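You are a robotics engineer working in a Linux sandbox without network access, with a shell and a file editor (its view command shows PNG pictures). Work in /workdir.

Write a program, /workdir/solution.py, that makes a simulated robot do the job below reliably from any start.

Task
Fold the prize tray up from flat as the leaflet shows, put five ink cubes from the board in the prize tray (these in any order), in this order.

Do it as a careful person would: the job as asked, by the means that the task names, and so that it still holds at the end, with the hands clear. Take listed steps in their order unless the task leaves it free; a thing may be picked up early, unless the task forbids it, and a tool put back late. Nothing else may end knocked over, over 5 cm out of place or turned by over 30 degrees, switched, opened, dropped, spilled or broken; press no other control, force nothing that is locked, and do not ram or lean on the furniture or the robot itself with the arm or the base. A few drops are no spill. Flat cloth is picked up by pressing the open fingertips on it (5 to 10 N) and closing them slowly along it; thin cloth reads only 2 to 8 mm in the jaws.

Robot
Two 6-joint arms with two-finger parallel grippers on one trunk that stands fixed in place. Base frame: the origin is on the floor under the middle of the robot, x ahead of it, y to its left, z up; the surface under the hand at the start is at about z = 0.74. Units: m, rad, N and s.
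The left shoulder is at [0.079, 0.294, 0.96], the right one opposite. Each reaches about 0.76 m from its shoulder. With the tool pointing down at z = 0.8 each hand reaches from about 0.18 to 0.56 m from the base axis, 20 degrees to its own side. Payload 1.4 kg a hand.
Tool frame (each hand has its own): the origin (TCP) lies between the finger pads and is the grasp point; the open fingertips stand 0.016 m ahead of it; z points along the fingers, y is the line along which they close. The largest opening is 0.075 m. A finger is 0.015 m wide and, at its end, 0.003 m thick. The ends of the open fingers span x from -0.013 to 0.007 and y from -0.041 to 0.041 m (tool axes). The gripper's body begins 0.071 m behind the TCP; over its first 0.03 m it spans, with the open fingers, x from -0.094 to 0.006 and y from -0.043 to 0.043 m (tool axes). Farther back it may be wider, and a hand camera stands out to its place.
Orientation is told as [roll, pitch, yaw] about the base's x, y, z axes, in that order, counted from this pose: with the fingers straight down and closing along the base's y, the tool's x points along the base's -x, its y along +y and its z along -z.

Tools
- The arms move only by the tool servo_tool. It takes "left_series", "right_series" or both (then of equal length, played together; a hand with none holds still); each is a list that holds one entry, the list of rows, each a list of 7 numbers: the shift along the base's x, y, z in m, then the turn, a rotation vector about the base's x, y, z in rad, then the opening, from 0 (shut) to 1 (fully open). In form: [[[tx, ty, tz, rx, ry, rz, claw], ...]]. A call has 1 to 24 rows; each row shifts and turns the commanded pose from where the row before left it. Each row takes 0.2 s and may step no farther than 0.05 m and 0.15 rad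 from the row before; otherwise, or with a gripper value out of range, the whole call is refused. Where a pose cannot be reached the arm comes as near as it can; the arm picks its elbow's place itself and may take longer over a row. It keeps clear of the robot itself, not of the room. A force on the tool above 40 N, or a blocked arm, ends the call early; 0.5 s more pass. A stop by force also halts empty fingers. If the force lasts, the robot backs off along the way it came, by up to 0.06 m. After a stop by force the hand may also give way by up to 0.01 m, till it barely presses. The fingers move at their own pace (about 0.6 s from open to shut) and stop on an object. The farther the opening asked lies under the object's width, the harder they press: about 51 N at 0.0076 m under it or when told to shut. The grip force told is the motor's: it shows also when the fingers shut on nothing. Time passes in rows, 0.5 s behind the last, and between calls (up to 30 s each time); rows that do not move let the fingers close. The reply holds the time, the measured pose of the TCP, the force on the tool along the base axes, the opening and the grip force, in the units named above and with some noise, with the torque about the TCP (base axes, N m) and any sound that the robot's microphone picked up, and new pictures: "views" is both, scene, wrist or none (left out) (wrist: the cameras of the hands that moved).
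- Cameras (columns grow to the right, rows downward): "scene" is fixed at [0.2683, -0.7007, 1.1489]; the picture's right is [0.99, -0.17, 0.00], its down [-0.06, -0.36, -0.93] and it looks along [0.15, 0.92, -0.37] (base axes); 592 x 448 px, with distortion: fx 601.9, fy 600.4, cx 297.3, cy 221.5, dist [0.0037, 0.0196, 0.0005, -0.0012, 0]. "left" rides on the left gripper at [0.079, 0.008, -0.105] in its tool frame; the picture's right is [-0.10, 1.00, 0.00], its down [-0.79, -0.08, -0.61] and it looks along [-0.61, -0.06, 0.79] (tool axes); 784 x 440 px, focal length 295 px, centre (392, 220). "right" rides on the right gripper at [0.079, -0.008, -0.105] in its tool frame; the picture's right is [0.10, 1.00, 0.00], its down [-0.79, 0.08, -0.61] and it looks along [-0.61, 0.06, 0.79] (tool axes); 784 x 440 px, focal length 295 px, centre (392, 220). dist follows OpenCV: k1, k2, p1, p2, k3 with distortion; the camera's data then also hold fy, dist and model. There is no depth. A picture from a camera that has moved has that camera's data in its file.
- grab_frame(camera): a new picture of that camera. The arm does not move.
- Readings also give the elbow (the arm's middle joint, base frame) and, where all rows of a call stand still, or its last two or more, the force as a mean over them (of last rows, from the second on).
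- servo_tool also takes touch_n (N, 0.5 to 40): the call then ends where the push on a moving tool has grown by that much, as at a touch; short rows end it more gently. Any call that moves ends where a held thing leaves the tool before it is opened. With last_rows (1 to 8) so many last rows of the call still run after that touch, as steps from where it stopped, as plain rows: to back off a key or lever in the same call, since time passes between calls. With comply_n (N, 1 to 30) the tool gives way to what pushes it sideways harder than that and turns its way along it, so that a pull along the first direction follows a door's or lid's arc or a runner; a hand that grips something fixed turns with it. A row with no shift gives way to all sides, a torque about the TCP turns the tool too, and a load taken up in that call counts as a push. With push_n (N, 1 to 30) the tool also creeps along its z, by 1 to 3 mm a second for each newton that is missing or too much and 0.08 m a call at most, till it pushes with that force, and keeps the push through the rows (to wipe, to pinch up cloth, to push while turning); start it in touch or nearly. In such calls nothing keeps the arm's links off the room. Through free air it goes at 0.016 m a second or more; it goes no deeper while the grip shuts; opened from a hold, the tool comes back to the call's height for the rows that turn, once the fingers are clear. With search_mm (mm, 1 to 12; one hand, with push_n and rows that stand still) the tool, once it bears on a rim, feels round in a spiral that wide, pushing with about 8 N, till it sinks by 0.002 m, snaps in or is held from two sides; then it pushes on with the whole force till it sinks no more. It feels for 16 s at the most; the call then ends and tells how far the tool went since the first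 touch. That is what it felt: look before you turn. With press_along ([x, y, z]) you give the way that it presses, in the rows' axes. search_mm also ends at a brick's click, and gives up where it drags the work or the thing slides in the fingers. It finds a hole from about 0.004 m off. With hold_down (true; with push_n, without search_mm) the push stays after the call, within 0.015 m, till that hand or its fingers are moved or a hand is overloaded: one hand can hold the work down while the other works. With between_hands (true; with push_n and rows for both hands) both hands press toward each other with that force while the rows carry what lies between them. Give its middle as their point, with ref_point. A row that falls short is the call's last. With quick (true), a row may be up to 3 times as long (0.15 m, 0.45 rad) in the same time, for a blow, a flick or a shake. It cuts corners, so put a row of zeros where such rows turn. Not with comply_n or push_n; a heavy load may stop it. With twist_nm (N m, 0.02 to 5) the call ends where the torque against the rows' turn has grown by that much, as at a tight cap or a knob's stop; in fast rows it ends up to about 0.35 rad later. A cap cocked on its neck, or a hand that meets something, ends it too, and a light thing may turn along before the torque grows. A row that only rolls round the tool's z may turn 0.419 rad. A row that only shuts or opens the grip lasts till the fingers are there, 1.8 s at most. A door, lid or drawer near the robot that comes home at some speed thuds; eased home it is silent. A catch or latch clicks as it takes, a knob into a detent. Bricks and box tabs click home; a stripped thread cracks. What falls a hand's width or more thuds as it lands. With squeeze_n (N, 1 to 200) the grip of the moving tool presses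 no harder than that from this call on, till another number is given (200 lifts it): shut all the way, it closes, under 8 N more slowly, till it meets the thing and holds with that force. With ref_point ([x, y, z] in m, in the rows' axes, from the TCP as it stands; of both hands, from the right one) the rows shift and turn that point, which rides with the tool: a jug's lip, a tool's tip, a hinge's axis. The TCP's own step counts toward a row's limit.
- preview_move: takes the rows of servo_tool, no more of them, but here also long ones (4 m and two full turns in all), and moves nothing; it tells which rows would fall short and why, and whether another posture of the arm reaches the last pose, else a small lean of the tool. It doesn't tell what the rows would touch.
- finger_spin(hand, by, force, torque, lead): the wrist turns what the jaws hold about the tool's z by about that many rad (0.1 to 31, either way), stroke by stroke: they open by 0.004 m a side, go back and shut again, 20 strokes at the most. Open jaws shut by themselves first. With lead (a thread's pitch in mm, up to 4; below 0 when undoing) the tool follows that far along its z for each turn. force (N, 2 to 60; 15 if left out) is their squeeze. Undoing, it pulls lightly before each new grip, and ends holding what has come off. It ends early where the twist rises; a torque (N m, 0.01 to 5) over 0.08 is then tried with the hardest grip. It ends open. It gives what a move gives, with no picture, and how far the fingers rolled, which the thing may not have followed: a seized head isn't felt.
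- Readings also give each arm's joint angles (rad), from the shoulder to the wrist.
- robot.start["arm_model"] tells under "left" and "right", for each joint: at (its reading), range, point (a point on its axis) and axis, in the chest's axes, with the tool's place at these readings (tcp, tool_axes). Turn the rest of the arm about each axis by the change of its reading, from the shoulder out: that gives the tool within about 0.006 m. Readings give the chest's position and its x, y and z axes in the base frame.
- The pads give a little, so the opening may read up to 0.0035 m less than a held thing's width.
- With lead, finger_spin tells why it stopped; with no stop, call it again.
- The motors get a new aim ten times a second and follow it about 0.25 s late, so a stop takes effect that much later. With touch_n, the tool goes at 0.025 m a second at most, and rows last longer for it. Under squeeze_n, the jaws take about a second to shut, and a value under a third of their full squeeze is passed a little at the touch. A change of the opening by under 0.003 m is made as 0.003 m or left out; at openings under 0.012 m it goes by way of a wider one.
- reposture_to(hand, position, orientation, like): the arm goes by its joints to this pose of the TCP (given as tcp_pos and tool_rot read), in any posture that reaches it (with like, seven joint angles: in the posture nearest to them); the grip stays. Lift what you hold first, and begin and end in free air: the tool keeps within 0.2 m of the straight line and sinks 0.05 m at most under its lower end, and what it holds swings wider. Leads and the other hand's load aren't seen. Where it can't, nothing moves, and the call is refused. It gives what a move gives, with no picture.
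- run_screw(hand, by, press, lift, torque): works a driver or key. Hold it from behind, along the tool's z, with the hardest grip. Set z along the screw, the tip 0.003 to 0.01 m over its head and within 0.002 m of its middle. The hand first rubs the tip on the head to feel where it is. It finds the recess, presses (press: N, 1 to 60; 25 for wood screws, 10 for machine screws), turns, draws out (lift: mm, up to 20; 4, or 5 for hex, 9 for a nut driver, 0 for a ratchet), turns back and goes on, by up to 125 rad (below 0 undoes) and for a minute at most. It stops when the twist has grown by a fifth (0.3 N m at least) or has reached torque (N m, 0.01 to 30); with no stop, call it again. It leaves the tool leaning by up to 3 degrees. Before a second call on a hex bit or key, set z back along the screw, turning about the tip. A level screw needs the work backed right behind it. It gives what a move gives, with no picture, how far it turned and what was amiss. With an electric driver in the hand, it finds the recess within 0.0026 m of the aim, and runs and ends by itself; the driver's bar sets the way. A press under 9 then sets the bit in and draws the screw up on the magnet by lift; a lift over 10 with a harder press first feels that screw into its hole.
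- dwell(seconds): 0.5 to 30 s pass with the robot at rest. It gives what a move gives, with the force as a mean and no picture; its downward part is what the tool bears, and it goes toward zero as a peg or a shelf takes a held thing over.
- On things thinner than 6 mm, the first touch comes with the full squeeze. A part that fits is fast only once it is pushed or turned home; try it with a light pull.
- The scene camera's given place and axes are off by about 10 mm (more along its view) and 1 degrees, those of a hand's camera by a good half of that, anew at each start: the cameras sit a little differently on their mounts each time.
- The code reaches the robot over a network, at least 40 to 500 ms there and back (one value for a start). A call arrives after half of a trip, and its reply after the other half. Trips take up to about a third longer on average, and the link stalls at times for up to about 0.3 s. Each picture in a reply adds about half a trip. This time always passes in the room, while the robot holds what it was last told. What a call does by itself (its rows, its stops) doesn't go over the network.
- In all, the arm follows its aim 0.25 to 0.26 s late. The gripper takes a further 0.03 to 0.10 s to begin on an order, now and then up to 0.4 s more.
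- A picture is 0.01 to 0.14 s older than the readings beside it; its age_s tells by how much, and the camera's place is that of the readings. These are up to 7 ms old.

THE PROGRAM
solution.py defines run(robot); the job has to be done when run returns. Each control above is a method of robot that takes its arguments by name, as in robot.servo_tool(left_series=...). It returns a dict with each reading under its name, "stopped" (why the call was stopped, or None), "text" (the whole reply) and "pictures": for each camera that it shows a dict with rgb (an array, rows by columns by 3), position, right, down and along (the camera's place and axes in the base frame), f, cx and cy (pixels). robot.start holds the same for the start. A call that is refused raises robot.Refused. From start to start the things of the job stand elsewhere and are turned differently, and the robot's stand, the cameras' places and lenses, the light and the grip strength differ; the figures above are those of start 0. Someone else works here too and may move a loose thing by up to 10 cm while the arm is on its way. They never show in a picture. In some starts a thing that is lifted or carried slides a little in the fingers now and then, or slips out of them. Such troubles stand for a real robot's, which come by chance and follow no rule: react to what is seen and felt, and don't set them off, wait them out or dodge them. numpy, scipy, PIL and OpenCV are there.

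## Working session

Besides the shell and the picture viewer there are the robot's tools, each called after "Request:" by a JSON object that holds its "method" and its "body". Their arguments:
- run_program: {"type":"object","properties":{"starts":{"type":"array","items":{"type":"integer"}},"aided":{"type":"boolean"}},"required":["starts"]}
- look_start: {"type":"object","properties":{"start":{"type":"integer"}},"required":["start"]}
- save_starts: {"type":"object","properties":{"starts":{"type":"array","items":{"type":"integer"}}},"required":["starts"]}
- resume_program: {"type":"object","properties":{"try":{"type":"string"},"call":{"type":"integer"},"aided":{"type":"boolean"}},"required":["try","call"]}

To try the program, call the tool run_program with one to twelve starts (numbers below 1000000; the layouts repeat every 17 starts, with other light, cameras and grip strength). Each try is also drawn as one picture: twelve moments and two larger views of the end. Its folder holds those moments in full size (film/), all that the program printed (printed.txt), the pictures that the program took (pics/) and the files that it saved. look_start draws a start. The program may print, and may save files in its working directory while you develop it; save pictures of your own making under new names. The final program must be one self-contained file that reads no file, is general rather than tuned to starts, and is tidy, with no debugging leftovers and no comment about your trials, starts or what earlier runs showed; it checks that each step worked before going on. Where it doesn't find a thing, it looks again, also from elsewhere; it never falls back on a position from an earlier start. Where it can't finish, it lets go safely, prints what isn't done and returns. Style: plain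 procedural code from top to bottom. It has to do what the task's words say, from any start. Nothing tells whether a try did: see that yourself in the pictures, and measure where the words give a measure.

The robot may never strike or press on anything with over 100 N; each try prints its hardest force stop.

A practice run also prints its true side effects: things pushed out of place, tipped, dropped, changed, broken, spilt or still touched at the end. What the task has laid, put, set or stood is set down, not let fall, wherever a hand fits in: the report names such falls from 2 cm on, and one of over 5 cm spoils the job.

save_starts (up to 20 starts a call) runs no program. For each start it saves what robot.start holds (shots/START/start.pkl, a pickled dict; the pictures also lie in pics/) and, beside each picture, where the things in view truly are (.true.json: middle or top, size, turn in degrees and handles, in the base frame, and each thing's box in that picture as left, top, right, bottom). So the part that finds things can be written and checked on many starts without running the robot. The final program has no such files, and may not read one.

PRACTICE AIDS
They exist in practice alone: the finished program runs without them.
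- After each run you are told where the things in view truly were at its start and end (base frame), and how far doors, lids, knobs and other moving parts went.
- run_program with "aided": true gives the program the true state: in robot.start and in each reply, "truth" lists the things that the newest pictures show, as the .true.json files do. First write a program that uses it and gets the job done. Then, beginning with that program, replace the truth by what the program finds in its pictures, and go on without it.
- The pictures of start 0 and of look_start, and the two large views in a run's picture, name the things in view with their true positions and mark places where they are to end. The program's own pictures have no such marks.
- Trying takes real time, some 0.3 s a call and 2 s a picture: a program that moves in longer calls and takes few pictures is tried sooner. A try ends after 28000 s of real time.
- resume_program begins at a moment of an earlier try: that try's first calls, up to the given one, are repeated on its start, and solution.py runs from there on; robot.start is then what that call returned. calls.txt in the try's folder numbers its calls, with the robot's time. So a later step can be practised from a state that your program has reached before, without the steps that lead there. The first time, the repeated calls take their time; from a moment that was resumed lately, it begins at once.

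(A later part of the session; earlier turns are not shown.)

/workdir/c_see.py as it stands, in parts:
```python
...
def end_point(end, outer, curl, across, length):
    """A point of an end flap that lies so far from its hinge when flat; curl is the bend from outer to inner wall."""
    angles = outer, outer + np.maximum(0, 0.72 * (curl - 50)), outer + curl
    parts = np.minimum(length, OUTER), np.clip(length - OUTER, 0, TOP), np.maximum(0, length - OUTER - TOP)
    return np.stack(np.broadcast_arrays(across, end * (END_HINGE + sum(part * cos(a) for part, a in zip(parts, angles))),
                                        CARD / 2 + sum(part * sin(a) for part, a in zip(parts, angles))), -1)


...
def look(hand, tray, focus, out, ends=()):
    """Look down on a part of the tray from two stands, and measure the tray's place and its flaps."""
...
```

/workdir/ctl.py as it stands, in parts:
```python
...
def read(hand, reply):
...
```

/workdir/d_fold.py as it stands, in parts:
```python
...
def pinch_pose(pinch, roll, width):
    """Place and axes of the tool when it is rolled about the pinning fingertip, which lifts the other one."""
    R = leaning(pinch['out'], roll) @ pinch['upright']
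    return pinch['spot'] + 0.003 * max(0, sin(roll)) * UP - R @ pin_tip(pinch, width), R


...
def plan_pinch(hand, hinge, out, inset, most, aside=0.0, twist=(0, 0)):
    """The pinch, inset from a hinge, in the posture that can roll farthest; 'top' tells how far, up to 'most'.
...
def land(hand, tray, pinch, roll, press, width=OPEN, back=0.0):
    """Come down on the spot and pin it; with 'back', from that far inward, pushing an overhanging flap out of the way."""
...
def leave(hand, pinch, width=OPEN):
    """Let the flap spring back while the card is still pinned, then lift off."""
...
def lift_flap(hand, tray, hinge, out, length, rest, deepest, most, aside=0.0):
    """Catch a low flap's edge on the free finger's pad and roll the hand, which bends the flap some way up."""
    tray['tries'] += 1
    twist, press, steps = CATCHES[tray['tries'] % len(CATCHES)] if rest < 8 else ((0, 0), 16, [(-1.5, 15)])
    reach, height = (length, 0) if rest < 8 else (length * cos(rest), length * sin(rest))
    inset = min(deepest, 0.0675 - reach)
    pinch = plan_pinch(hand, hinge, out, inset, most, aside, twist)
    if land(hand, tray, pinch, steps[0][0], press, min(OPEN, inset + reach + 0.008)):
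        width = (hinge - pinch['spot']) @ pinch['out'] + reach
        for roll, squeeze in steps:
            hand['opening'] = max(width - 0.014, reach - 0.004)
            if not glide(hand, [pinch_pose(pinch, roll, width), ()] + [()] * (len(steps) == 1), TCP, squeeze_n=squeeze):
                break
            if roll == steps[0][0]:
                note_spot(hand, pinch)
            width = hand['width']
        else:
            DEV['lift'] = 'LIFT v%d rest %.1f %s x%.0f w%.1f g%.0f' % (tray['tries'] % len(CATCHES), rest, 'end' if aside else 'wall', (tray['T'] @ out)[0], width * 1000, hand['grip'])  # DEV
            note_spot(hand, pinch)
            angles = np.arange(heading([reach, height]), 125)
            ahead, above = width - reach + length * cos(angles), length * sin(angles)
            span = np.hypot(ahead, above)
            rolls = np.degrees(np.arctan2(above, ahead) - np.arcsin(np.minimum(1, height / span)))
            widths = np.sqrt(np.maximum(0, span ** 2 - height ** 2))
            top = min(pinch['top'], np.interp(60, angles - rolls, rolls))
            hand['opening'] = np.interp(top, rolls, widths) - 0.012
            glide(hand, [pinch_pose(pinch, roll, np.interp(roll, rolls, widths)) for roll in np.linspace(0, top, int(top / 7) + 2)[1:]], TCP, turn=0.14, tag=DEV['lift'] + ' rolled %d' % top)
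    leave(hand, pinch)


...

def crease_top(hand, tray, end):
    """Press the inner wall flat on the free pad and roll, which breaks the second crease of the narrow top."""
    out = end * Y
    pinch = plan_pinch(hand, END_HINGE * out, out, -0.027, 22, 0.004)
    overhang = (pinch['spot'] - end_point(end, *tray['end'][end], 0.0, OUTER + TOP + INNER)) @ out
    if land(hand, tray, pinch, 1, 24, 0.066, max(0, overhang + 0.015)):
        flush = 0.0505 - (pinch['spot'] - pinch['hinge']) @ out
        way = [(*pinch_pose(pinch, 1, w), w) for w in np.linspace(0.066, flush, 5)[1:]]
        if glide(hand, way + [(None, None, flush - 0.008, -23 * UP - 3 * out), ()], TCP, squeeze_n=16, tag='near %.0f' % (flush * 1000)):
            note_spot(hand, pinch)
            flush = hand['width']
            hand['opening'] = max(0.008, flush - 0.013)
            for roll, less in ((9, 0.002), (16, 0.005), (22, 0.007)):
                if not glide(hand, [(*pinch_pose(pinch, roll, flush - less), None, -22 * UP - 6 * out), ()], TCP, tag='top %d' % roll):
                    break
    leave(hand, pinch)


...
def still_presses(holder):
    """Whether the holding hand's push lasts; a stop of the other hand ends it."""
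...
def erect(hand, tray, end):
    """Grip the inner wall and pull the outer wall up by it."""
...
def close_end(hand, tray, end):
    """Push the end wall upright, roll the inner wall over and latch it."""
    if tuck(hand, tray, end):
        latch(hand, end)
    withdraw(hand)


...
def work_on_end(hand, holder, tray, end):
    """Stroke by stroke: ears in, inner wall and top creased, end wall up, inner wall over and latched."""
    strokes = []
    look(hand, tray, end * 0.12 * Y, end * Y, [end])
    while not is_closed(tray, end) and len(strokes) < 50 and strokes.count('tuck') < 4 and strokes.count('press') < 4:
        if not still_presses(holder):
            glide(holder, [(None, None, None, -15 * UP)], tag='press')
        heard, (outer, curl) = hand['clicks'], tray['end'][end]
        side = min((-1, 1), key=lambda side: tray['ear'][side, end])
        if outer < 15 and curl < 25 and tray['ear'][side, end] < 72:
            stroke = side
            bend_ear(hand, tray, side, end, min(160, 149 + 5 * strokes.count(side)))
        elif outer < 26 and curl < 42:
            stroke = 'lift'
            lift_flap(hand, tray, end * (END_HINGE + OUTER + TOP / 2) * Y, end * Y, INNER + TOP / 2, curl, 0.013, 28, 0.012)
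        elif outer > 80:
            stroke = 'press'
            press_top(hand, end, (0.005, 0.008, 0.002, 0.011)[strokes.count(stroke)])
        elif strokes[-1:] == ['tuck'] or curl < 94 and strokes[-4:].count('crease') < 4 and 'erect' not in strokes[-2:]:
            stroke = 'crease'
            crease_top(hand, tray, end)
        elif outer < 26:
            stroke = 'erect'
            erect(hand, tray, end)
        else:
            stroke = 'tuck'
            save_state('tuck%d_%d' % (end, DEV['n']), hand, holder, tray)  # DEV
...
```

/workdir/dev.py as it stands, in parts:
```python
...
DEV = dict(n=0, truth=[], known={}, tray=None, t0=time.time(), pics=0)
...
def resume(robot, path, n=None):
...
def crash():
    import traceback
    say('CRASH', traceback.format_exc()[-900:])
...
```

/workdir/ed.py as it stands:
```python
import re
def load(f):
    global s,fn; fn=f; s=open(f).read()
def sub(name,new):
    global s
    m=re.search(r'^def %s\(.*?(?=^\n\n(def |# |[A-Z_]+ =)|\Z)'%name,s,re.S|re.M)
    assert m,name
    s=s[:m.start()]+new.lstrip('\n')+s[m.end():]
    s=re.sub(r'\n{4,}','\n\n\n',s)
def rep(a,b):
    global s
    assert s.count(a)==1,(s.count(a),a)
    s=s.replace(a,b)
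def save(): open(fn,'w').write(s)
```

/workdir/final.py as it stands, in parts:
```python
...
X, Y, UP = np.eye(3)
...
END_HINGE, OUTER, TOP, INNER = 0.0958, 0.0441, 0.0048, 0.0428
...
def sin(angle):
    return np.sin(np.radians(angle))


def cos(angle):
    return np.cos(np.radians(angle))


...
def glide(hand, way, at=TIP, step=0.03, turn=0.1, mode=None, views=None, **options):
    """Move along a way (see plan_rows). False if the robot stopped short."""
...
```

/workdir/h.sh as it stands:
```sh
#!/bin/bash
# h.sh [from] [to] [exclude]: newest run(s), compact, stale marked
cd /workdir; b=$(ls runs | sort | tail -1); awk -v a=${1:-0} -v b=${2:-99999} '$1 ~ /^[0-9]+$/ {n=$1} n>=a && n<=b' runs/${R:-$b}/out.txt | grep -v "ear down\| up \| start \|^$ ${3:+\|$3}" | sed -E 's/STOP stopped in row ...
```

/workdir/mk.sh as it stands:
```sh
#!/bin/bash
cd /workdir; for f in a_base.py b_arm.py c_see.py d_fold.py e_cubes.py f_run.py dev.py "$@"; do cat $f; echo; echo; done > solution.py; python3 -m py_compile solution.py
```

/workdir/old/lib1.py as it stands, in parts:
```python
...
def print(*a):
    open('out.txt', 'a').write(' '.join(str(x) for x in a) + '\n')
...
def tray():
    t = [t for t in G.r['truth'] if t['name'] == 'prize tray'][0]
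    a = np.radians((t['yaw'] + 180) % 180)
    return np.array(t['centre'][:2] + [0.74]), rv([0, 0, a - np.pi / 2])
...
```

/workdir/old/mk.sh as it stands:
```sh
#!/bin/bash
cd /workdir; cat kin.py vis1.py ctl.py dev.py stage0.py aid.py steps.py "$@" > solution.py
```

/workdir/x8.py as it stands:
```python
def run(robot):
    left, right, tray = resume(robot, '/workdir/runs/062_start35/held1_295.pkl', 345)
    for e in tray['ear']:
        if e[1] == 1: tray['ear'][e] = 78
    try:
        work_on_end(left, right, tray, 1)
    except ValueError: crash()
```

```bash
cd /workdir; ./h.sh 0 9999 | cut -c1-140
```

```text
347 == 391,108,-90 bw:83 fw:80 lbe:76 lfe:82 liw:16? v2,10
354 LIFT v3 rest 10.0 end x-0 w59.2 g15 rolled 28 e -0,2,-3 F 3,3,12 w44.2 | lbe:97 lfe:87 liw:45 lwt:9 
357 == 391,108,-90 bw:83 fw:81 lbe:76 lfe:82 liw:19? v0,20
364 LIFT v0 rest 20.0 end x-0 w57.6 g15 rolled 28 e -0,4,-3 F -2,6,12 w40.4 | lbe:91 lfe:84 liw:49 lwt:7 
367 == 392,109,-90 bw:83 fw:81 lbe:76 lfe:82 liw:22? v0,20
373 LIFT v1 rest 20.0 end x-0 w58.8 g18 rolled 28 e -1,2,-3 F -2,4,14 w43.2 | lbe:103 lfe:89 liw:55 lwt:8 
376 == 392,109,-90 bw:83 fw:81 lbe:76 lfe:82 liw:26? v0,26
383 LIFT v2 rest 26.0 end x-0 w56.4 g17 rolled 28 e -2,3,-4 F 1,3,13 w37.6 | lbe:91 lfe:84 liw:59 lwt:7 
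386 == 392,110,-90 bw:83 fw:81 lbe:76 lfe:82 liw:28? v0,30
393 LIFT v3 rest 30.0 end x-0 w56.2 g10 rolled 28 e -2,5,-3 F 4,1,10 w36.2 | lbe:88 lfe:82 liw:60 lwt:6 
396 == 392,110,-90 bw:83 fw:81 lbe:76 lfe:82 liw:30? v0,32
403 LIFT v0 rest 32.0 end x-0 w56.0 g15 rolled 28 e -1,-4,-4 F -4,4,14 w34.2 | lbe:104 lfe:89 liw:73 lwt:11 
406 == 392,110,-90 bw:83 fw:81 lbe:76 lfe:82 liw:36? v0,36
413 LIFT v1 rest 36.0 end x-0 w39.0 g3 rolled 28 e -1,-1,-4 F -0,2,14 w25.8 | lbe:90 lfe:84 liw:78 lwt:10 
416 == 392,110,-90 bw:83 fw:81 lbe:76 lfe:82 liw:40? v0,42
421 near 26 e 0,-0,-1 F 4,6,22 w28.4 | lbe:76 lfe:82 liw:74 lwt:10 
422 top 9 e -0,-1,-2 F -0,7,20 w16.4 | lbe:76 lfe:82 liw:50 lwt:70 
423 top 16 e -1,5,2 F 1,0,0 w15.2 H1 STOP3 the held thing left th | fw:81 lbe:77 lfe:82 liw:43 lwt:46 
426 == 391,96,-90 bw:82 fw:81 lbe:76 lfe:82 liw:42? lwt:41? v2,84
dropped [-1.1, -0.9, 0.9]
428 press r at 1,-49,0 e -2,-1,-4 F -2,-2,17 w0.0 | bw:82 fw:81 lbe:76 lfe:82 liw:42? lwt:41? 
432 near 24 e 0,4,-0 F 1,7,22 w34.8 | bw:82 fw:81 lbe:76 lfe:82 liw:42 lwt:41 
433 top 9 e -0,-6,-2 F -0,6,20 w21.0 | bw:82 fw:81 lbe:77 lfe:82 liw:48 lwt:50 
434 top 16 e 0,-5,-3 F 0,6,18 w20.8 | bw:82 fw:81 lbe:89 lfe:84 liw:50 lwt:55 
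435 top 22 e -0,-4,-3 F 2,7,19 w20.6 | bw:84 fw:81 lbe:105 lfe:90 liw:52 lwt:58 
438 == 391,96,-90 bw:83 fw:81 lbe:76 lfe:82 liw:42? lwt:41? v2,84
444 near 24 e -0,2,-0 F 1,6,21 w31.6 | bw:83 fw:81 lbe:76 lfe:82 liw:42 lwt:41 
445 top 9 e -0,-4,-2 F 2,8,22 w17.8 | bw:83 fw:81 lbe:76 lfe:82 liw:34 lwt:80 
446 top 16 e -0,-3,-2 F -1,7,18 w18.6 | bw:83 fw:81 lbe:87 lfe:83 liw:46 lwt:60 
447 top 22 e -0,-2,-3 F 0,7,18 w18.4 | bw:84 fw:81 lbe:105 lfe:89 liw:51 lwt:61 
450 == 391,96,-90 bw:83 fw:81 lbe:76 lfe:82 liw:42? lwt:43? v2,86
456 near 24 e -0,3,-0 F -1,7,21 w35.2 | bw:83 fw:81 lbe:76 lfe:82 liw:42 lwt:43 
457 top 9 e -0,-6,-2 F -1,6,19 w21.2 | bw:83 fw:81 lbe:77 lfe:82 liw:44 lwt:54 
458 top 16 e 0,-5,-3 F -1,7,18 w21.2 | bw:83 fw:81 lbe:89 lfe:84 liw:49 lwt:56 
459 top 22 e -0,-4,-3 F 1,8,17 w20.8 | bw:85 fw:81 lbe:108 lfe:90 liw:52 lwt:59 
462 == 391,96,-90 bw:83 fw:81 lbe:76 lfe:82 liw:42? lwt:43? v2,86
467 gripped e -0,0,-1 F -3,1,0 w1.2 | bw:83 fw:81 lbe:76 lfe:82 liw:43 lwt:45 
468 raised 30 e -1,1,-1 F -3,2,-0 w1.2 | bw:83 fw:81 lbe:76 lfe:82 liw:34 low:29 lwt:39 
469 raised 55 e -1,1,-1 F -5,3,-1 w1.2 | bw:79 fw:81 lbe:80 lfe:82 liw:23 low:55 lwt:28 
470 raised 70 e -1,0,-1 F -4,3,-2 w1.2 | bw:78 fw:80 lbe:85 lfe:85 liw:16 low:72 lwt:20 
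471 raised 80 e -1,1,-1 F -5,4,-3 w1.2 | bw:78 fw:79 lbe:87 lfe:87 liw:12 low:80 lwt:18 
472 raised 45 e 1,-2,3 F 4,-2,-2 w1.2 | bw:78 fw:79 lbe:79 lfe:82 liw:26 low:52 lwt:32 
473 away e 4,-3,3 F 6,-3,-0 w49.8 | bw:78 fw:79 lbe:79? lfe:82? liw:28 low:52? lwt:33 
475 == 391,96,-90 bw:78 fw:79 lbe:76 lfe:82? liw:28 low:52? lwt:33? SEEN w 82 78 [-1: e 0 0 o 0 c 0] [+1: e 82 77 o 40 c 64]
STATE tuck1_476 call 476 real 843 cpu 11
480 tuck 42 28 38 e 2,2,1 F 4,3,-1 w33.8 | bw:77 fw:79 lbe:78 lfe:82 liw:42 low:51 lwt:53 
481 tuck 24 29 38 e 1,-0,2 F 4,2,-1 w33.8 | bw:77 fw:78 lbe:95 lfe:88 liw:44 low:73 lwt:56 
482 tuck 13 34 38 e -1,-0,-2 F 3,1,-1 w33.8 | bw:77 fw:78 lbe:91 lfe:86 liw:44 low:74 lwt:54 
483 tuck 5 36 38 e -2,2,-2 F 3,2,-1 w33.8 | bw:78 fw:78 lbe:87 lfe:87 liw:43 low:79 lwt:50 
484 tuck 6 36 19 e -2,-2,2 F -1,1,-0 w30.8 | bw:79 fw:78 lbe:98 lfe:92 liw:50 low:89 lwt:47 
485 tuck 5 33 0 e -2,-1,6 F -5,3,6 w25.2 | bw:81 fw:79 lbe:93 lfe:93 liw:81 low:91 lwt:38 
486 tuck 4 28 0 e -0,1,4 F 1,-0,8 w17.4 | bw:81 fw:80 lbe:91 lfe:91 liw:102 low:90 lwt:41 
487 tuck 3 18 0 e 2,2,-10 F 0,-0,2 w11.6 | bw:84 fw:84 lbe:90 lfe:90 liw:98 low:89 lwt:76 
488 low e 0,3,-10 F -2,0,-1 w6.0 | bw:84 fw:84 lbe:90 lfe:90 liw:108 low:90 lwt:72 
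493 shut 14 e 0,3,5 F -2,1,1 w6.0 | bw:84 fw:84 lbe:90 lfe:90 liw:114 low:90 lwt:66 
494 slid e -0,4,5 F 1,-0,21 w6.2 | bw:84 fw:84 lbe:90 lfe:90 liw:101 low:90 lwt:80 
495 slid e -1,4,13 F 1,0,24 w6.2 | bw:84 fw:84 lbe:90 lfe:90 liw:98 low:90 lwt:82 
499 shut 17 e 0,1,3 F 4,0,5 w5.8 | bw:84 fw:84 lbe:90 lfe:90 liw:111 low:90 lwt:69 
500 slid e -2,3,4 F 1,0,26 w6.2 | bw:85 fw:85 lOK 
501 slid e -3,3,10 F -2,2,29 w6.2 | bw:85 fw:85 lOK 
504 away e -4,4,-7 F -1,0,-2 w31.2 | bw:85 fw:85 lOK 
506 == 392,97,-90 bw:85 fw:84 lbe:90 lfe:90? liw:96? low:89? lwt:82 SEEN w 86 86 [-1: e 0 0 o 0 c 0] [+1: e 84 84 o 88 c 190]
511 top pressed e -2,-1,-3 F -1,1,23 w0.0 heard: click, click | bw:87 fw:87 lbe:90 lfe:90 liw:89 low:91 lwt:92 
514 == 392,97,-90 bw:87 fw:87 lbe:90? lfe:90? liw:88 low:89? lwt:91 SEEN w 89 89 [-1: e 0 0 o 0 c 0] [+1: e 130 84 o 88 c 188]
```

```bash
cd /workdir && python3 - <<'E'
import re,numpy as np
for l in open('runs/063_start35/out.txt'):
    m=re.search(r'(\d+) (LIFT.*rolled (\d+)|top (\d+)|near \d+) l at (-?\d+),(-?\d+),(\d+) .* w([\d.]+) ',l)
    if m:
        roll=float(m.group(3) or m.group(4) or 1); s=abs(float(m.group(6)))-95.8; h=float(m.group(7)); w=float(m.group(8)); r=np.radians(roll)
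        mid=np.array([s+16*np.sin(r),h-16*np.cos(r)]); d=np.array([np.cos(r),np.sin(r)])*w/2
        print(m.group(1),m.group(2)[:40],'pin',(mid-d).round(1),'free',(mid+d).round(1),re.findall(r'[lr](?:iw|wt):\d+',l))
E
```

```text
354 LIFT v3 rest 10.0 end x-0 w59.2 g15 roll pin [40.2  2.5] free [79.2 23.2] ['liw:45', 'lwt:9']
364 LIFT v0 rest 20.0 end x-0 w57.6 g15 roll pin [43.9  2.4] free [79.5 21.4] ['liw:49', 'lwt:7']
373 LIFT v1 rest 20.0 end x-0 w58.8 g18 roll pin [37.6  2.7] free [75.8 23. ] ['liw:55', 'lwt:8']
383 LIFT v2 rest 26.0 end x-0 w56.4 g17 roll pin [42.1  2. ] free [75.3 19.7] ['liw:59', 'lwt:7']
393 LIFT v3 rest 30.0 end x-0 w56.2 g10 roll pin [43.7  2.4] free [75.7 19.4] ['liw:60', 'lwt:6']
403 LIFT v0 rest 32.0 end x-0 w56.0 g15 roll pin [34.6  2.8] free [64.8 18.9] ['liw:73', 'lwt:11']
413 LIFT v1 rest 36.0 end x-0 w39.0 g3 rolle pin [42.3  1.8] free [65.1 13.9] ['liw:78', 'lwt:10']
421 near 26 pin [23.3  0.8] free [51.7  1.3] ['liw:74', 'lwt:10']
422 top 9 pin [26.6  1.9] free [42.8  4.5] ['liw:50', 'lwt:70']
423 top 16 pin [32.3  5.5] free [46.9  9.7] ['liw:43', 'lwt:46']
432 near 24 pin [25.1  1.7] free [59.9  2.3] ['liw:42', 'lwt:41']
433 top 9 pin [25.3  1.6] free [46.1  4.8] ['liw:48', 'lwt:50']
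434 top 16 pin [24.6  0.8] free [44.6  6.5] ['liw:50', 'lwt:55']
435 top 22 pin [24.6  1.3] free [43.7  9. ] ['liw:52', 'lwt:58']
444 near 24 pin [24.7  1.7] free [56.3  2.3] ['liw:42', 'lwt:41']
445 top 9 pin [26.9  0.8] free [44.5  3.6] ['liw:34', 'lwt:80']
446 top 16 pin [25.7  1.1] free [43.5  6.2] ['liw:46', 'lwt:60']
447 top 22 pin [25.7  0.7] free [42.7  7.6] ['liw:51', 'lwt:61']
456 near 24 pin [23.9  1.7] free [59.1  2.3] ['liw:42', 'lwt:43']
457 top 9 pin [24.2  1.5] free [45.2  4.9] ['liw:44', 'lwt:54']
458 top 16 pin [23.4  0.7] free [43.8  6.5] ['liw:49', 'lwt:56']
459 top 22 pin [23.6  1.3] free [42.8  9.1] ['liw:52', 'lwt:59']
```

```bash
cd /workdir && python3 - <<'E'
exec(open('ed.py').read())
load('d_fold.py')
sub('crease_top','''
def crease_top(hand, tray, end):
    """Press the inner wall flat on the free pad and roll, which breaks the second crease of the narrow top."""
    out = end * Y
    pinch = plan_pinch(hand, END_HINGE * out, out, -0.027, 16, 0.004)
    overhang = (pinch['spot'] - end_point(end, *tray['end'][end], 0.0, OUTER + TOP + INNER)) @ out
    if land(hand, tray, pinch, 1, 24, 0.066, max(0, overhang + 0.015)):
        flush = 0.049 - (pinch['spot'] - pinch['hinge']) @ out
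        way = [(*pinch_pose(pinch, 1, w), w) for w in np.linspace(0.066, flush, 7)[1:]]
        if glide(hand, way + [(None, None, None, -23 * UP - 3 * out), (), ()], TCP, squeeze_n=16, tag='near %.0f' % (flush * 1000)):
            hand['opening'] = max(0.006, flush - 0.012)
            for roll, less in ((9, 0.003), (15, 0.006)):
                if not glide(hand, [(*pinch_pose(pinch, roll, flush - less), None, -22 * UP - 6 * out), ()], TCP, tag='top %d' % roll):
                    break
    leave(hand, pinch)
''')
rep("((0, 0), 16, [(-1.5, 15)])","((0, 0), 20, [(-1.5, 12)])")
rep("""            glide(hand, [pinch_pose(pinch, roll, np.interp(roll, rolls, widths)) for roll in np.linspace(0, top, int(top / 7) + 2)[1:]], TCP, turn=0.14, tag=DEV['lift'] + ' rolled %d' % top)""",
"""            push = -press * UP - 3.5 * (rest >= 8) * out
            glide(hand, [(*pinch_pose(pinch, roll, np.interp(roll, rolls, widths)), None, push) for roll in np.linspace(0, top, int(top / 7) + 2)[1:]],
                  TCP, turn=0.14, tag=DEV['lift'] + ' rolled %d' % top)""")
rep("INNER + TOP / 2, curl, 0.013, 28, 0.012)","INNER + TOP / 2, curl, 0.013 if curl < 8 else 0.019, 28, 0.012)")
rep("    strokes = []\n","    strokes, inner = [], 44\n")
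rep("curl < 94 and","curl < inner + 40 and")
rep("        look(hand, tray, end * 0.12 * Y, end * Y, [end])\n\n\ndef fold_end","        look(hand, tray, end * 0.12 * Y, end * Y, [end])\n        if stroke == 'lift':\n            inner = max(44, tray['end'][end][1])\n\n\ndef fold_end")
save()
E
cat > t_pin.py <<'E'
import re,numpy as np,sys,glob
for l in open((sys.argv[1] if len(sys.argv)>1 else sorted(glob.glob('runs/*'))[-1])+'/out.txt'):
    m=re.search(r'(\d+) (LIFT.* end .*rolled (\d+)|top (\d+)|near \d+) l at (-?\d+),(-?\d+),(\d+) .* w([\d.]+) ',l)
    if m:
        roll=float(m.group(3) or m.group(4) or 1); s=abs(float(m.group(6)))-95.8; h=float(m.group(7)); w=float(m.group(8)); r=np.radians(roll)
        mid=np.array([s+16*np.sin(r),h-16*np.cos(r)]); d=np.array([np.cos(r),np.sin(r)])*w/2
        print(m.group(1),m.group(2)[:36],'pin',(mid-d).round(),'free',(mid+d).round(),'w',w,*re.findall(r'[lr](?:iw|wt|ow):\d+|STOP',l))
    elif '==' in l or 'click' in l or ' low ' in l or ' slid ' in l or 'CRASH' in l or 'pushed' in l: print('   ',l.split()[0],l.split()[1],*re.findall(r'[lr](?:iw|wt|ow):\(?\d+|click| w[\d.]+|v\d+,\d+',l))
E
./mk.sh x8.py
```

```text
(no output)
```

Request:
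{"method": "resume_program", "body": {"try": "062_start35", "call": 345, "aided": true}}

```text
start 35: the program ran to its end; ended at 1050 s after 78 calls; force stops 0; side effects: prize tray is still touched; picture: runs/064_start35/film.png
truly, at the start (base frame, m): prize tray middle [0.468, 0.127, 0.741], turned -110.0 degrees; ink cube middle [0.38, -0.225, 0.76], turned -102.0 degrees; prize tray inside top [0.471, 0.126, 0.742], turned -110.0 degrees; ink cube middle [0.469, -0.158, 0.76], turned -101.0 degrees; ink cube middle [0.39, -0.147, 0.76], turned -94.0 degrees; ink cube middle [0.544, -0.207, 0.76], turned -93.0 degrees; ink cube middle [0.459, -0.235, 0.76], turned -95.0 degrees; prize tray right front ear middle [0.347, 0.042, 0.741], turned to 0.0 degrees (shut 90.0, open 0.0); prize tray front wall middle [0.387, 0.157, 0.741], turned to 0.0 degrees (shut 90.0, open 0.0); board middle [0.464, -0.196, 0.745], turned -97.0 degrees; prize tray right outer wall middle [0.428, 0.017, 0.741], turned to 0.0 degrees (shut 90.0, open 0.0); prize tray right wall top middle [0.419, -0.006, 0.741], turned to 0.0 degrees (shut 90.0, open 0.0); prize tray right inner wall middle [0.411, -0.029, 0.741], turned to 0.0 degrees (shut 90.0, open 0.0); prize tray right back ear middle [0.506, -0.015, 0.741], turned to 0.0 degrees (shut 90.0, open 0.0); prize tray left front ear middle [0.43, 0.27, 0.741], turned to 0.0 degrees (shut 90.0, open 0.0); prize tray back wall middle [0.548, 0.098, 0.741], turned to 0.0 degrees (shut 90.0, open 0.0)
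truly, at the end (base frame, m): prize tray middle [0.393, 0.11, 0.741], turned -90.0 degrees; ink cube middle [0.38, -0.225, 0.76], turned -102.0 degrees; prize tray inside top [0.397, 0.11, 0.742], turned -90.0 degrees; ink cube middle [0.469, -0.158, 0.76], turned -101.0 degrees; ink cube middle [0.39, -0.147, 0.76], turned -94.0 degrees; ink cube middle [0.544, -0.207, 0.76], turned -93.0 degrees; ink cube middle [0.459, -0.235, 0.76], turned -95.0 degrees; prize tray right outer wall middle [0.393, -0.008, 0.741], turned to 0.6 degrees (shut 90.0, open 0.0); prize tray right wall top middle [0.393, -0.033, 0.741], turned to -0.1 degrees (shut 90.0, open 0.0); prize tray right front ear middle [0.328, -0.011, 0.762], turned to -0.9 degrees (shut 90.0, open 0.0); prize tray right back ear middle [0.458, -0.011, 0.762], turned to -0.7 degrees (shut 90.0, open 0.0); prize tray front wall middle [0.328, 0.11, 0.763], turned to 86.8 degrees (shut 90.0, open 0.0); prize tray right inner wall middle [0.393, -0.056, 0.742], turned to -0.1 degrees (shut 90.0, open 0.0); prize tray left wall top middle [0.393, 0.204, 0.785], turned to 88.5 degrees (shut 90.0, open 0.0); prize tray back wall middle [0.458, 0.11, 0.763], turned to 86.8 degrees (shut 90.0, open 0.0); prize tray left inner wall middle [0.393, 0.201, 0.764], turned to 90.6 degrees (shut 90.0, open 0.0)
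truly, parts that move: prize tray right front ear turns from 90 (shut) to 0 (open) degrees: 0 at the start, -1.1 to 0 on the way, -0.9 at the end; prize tray front wall turns from 90 (shut) to 0 (open) degrees: 0 at the start, 0 to 86.8 on the way, 86.8 at the end; prize tray right outer wall turns from 90 (shut) to 0 (open) degrees: 0 at the start, 0 to 0.8 on the way, 0.6 at the end; prize tray right wall top turns from 90 (shut) to 0 (open) degrees: 0 at the start, -0.1 to 0 on the way, -0.1 at the end; prize tray right inner wall turns from 90 (shut) to 0 (open) degrees: 0 at the start, -0.1 to 0 on the way, -0.1 at the end; prize tray right back ear turns from 90 (shut) to 0 (open) degrees: 0 at the start, -0.8 to 0 on the way, -0.7 at the end; prize tray left front ear turns from 90 (shut) to 0 (open) degrees: 0 at the start, 0 to 101.1 on the way, 89.5 at the end; prize tray back wall turns from 90 (shut) to 0 (open) degrees: 0 at the start, 0 to 86.8 on the way, 86.8 at the end
```

```bash
cd /workdir; python3 t_pin.py
```

```text
    347 == liw:(16 v0,14
353 LIFT v3 rest 14.0 end x-0 w65.6 g12  pin [27.  2.] free [72. 26.] w 50.8 liw:56 lwt:8
    356 == liw:(28 v0,28
362 LIFT v0 rest 28.0 end x-0 w66.0 g12  pin [25.  2.] free [60. 20.] w 39.6 liw:78 lwt:11
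    365 == liw:(40 v0,42
371 near 22 pin [30.  2.] free [57.  2.] w 26.8 liw:69 lwt:8
372 top 9 pin [29.  1.] free [44.  3.] w 15.6 liw:78 lwt:28
373 top 15 pin [34.  1.] free [43.  4.] w 10.0 liw:71 lwt:40
    376 == liw:(42 lwt:(21 v0,64
382 near 22 pin [26.  1.] free [47.  1.] w 21.8 liw:58 lwt:30
383 top 9 pin [25.  2.] free [42.  5.] w 17.6 liw:40 lwt:81
384 top 15 pin [29.  1.] free [40.  4.] w 10.8 liw:18 lwt:102
    387 == liw:(38 lwt:(53 v0,94
    399 == liw:26 low:(54 lwt:(39
    411 low  w6.0 liw:108 low:90 lwt:72
    417 slid  w8.0 liw:98 low:91 lwt:74
    418 slid  w5.6 click click liw:91 low:90 lwt:90
    423 == liw:91 low:(89 lwt:88
```

```bash
cd /workdir && python3 - <<'E'
exec(open('ed.py').read())
load('d_fold.py')
rep("land(hand, tray, pinch, 1, 24, 0.066, max","land(hand, tray, pinch, 5, 24, 0.066, max")
rep("way = [(*pinch_pose(pinch, 1, w), w) for w in np.linspace(0.066, flush, 7)[1:]]","way = [(*pinch_pose(pinch, roll, w), w) for roll, w in np.linspace((6, 0.066), (3, flush), 7)[1:]]")
rep("hand['opening'] = max(0.006, flush - 0.012)","hand['opening'] = max(0.006, flush - 0.011)")
save()
E
cat > x8.py <<'E'
def run(robot):
    left, right, tray = resume(robot, '/workdir/runs/062_start35/held1_295.pkl', 345)
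    for e in tray['ear']:
        if e[1] == 1: tray['ear'][e] = 78
    end = 1
    lk = lambda: look(left, tray, end * 0.12 * Y, end * Y, [end])
    try:
        lk()
        while tray['end'][1][1] < 42:
            lift_flap(left, tray, end * (END_HINGE + OUTER + TOP / 2) * Y, end * Y, INNER + TOP / 2, tray['end'][1][1], 0.019, 28, 0.012); lk()
        erect(left, tray, 1); lk()
        close_end(left, tray, 1); lk()
        if not still_presses(right): glide(right, [(None, None, None, -15 * UP)], tag='press')
        crease_top(left, tray, 1)
        work_on_end(left, right, tray, 1)
    except ValueError: crash()
E
./mk.sh x8.py
```

```text
(no output)
```

Request:
{"method": "resume_program", "body": {"try": "062_start35", "call": 345, "aided": true}}

```text
start 35: the program ran to its end; ended at 1508 s after 286 calls; force stops 1, the hardest at 40 N; side effects: prize tray is still touched; picture: runs/065_start35/film.png
truly, at the start (base frame, m): prize tray middle [0.468, 0.127, 0.741], turned -110.0 degrees; ink cube middle [0.38, -0.225, 0.76], turned -102.0 degrees; prize tray inside top [0.471, 0.126, 0.742], turned -110.0 degrees; ink cube middle [0.469, -0.158, 0.76], turned -101.0 degrees; ink cube middle [0.39, -0.147, 0.76], turned -94.0 degrees; ink cube middle [0.544, -0.207, 0.76], turned -93.0 degrees; ink cube middle [0.459, -0.235, 0.76], turned -95.0 degrees; prize tray right front ear middle [0.347, 0.042, 0.741], turned to 0.0 degrees (shut 90.0, open 0.0); prize tray front wall middle [0.387, 0.157, 0.741], turned to 0.0 degrees (shut 90.0, open 0.0); board middle [0.464, -0.196, 0.745], turned -97.0 degrees; prize tray right outer wall middle [0.428, 0.017, 0.741], turned to 0.0 degrees (shut 90.0, open 0.0); prize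 tray right wall top middle [0.419, -0.006, 0.741], turned to 0.0 degrees (shut 90.0, open 0.0); prize tray right inner wall middle [0.411, -0.029, 0.741], turned to 0.0 degrees (shut 90.0, open 0.0); prize tray right back ear middle [0.506, -0.015, 0.741], turned to 0.0 degrees (shut 90.0, open 0.0); prize tray left front ear middle [0.43, 0.27, 0.741], turned to 0.0 degrees (shut 90.0, open 0.0); prize tray back wall middle [0.548, 0.098, 0.741], turned to 0.0 degrees (shut 90.0, open 0.0)
truly, at the end (base frame, m): prize tray middle [0.402, 0.124, 0.741], turned -92.0 degrees; ink cube middle [0.38, -0.225, 0.76], turned -102.0 degrees; prize tray inside top [0.406, 0.123, 0.742], turned -92.0 degrees; ink cube middle [0.469, -0.158, 0.76], turned -101.0 degrees; ink cube middle [0.39, -0.147, 0.76], turned -94.0 degrees; ink cube middle [0.544, -0.207, 0.76], turned -93.0 degrees; ink cube middle [0.459, -0.235, 0.76], turned -95.0 degrees; prize tray right outer wall middle [0.397, 0.006, 0.741], turned to 1.0 degrees (shut 90.0, open 0.0); prize tray right wall top middle [0.396, -0.019, 0.742], turned to 1.3 degrees (shut 90.0, open 0.0); prize tray right back ear middle [0.464, 0.0, 0.761], turned to -0.4 degrees (shut 90.0, open 0.0); prize tray right front ear middle [0.33, 0.005, 0.761], turned to -0.5 degrees (shut 90.0, open 0.0); prize tray left inner wall middle [0.406, 0.227, 0.792], turned to 37.1 degrees (shut 90.0, open 0.0); prize tray right inner wall middle [0.395, -0.042, 0.743], turned to 0.6 degrees (shut 90.0, open 0.0); prize tray back wall middle [0.469, 0.121, 0.763], turned to 81.0 degrees (shut 90.0, open 0.0); prize tray front wall middle [0.335, 0.126, 0.763], turned to 81.1 degrees (shut 90.0, open 0.0); prize tray left wall top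 middle [0.407, 0.246, 0.778], turned to 58.4 degrees (shut 90.0, open 0.0)
truly, parts that move: prize tray right front ear turns from 90 (shut) to 0 (open) degrees: 0 at the start, -1.1 to 0 on the way, -0.5 at the end; prize tray front wall turns from 90 (shut) to 0 (open) degrees: 0 at the start, 0 to 81.1 on the way, 81.1 at the end; prize tray right outer wall turns from 90 (shut) to 0 (open) degrees: 0 at the start, 0 to 2.1 on the way, 1 at the end; prize tray right wall top turns from 90 (shut) to 0 (open) degrees: 0 at the start, -0.1 to 1.7 on the way, 1.3 at the end; prize tray right inner wall turns from 90 (shut) to 0 (open) degrees: 0 at the start, -0.1 to 0.8 on the way, 0.6 at the end; prize tray right back ear turns from 90 (shut) to 0 (open) degrees: 0 at the start, -0.8 to 0 on the way, -0.4 at the end; prize tray left front ear turns from 90 (shut) to 0 (open) degrees: 0 at the start, 0 to 117.2 on the way, 82 at the end; prize tray back wall turns from 90 (shut) to 0 (open) degrees: 0 at the start, 0 to 83.3 on the way, 81 at the end
```

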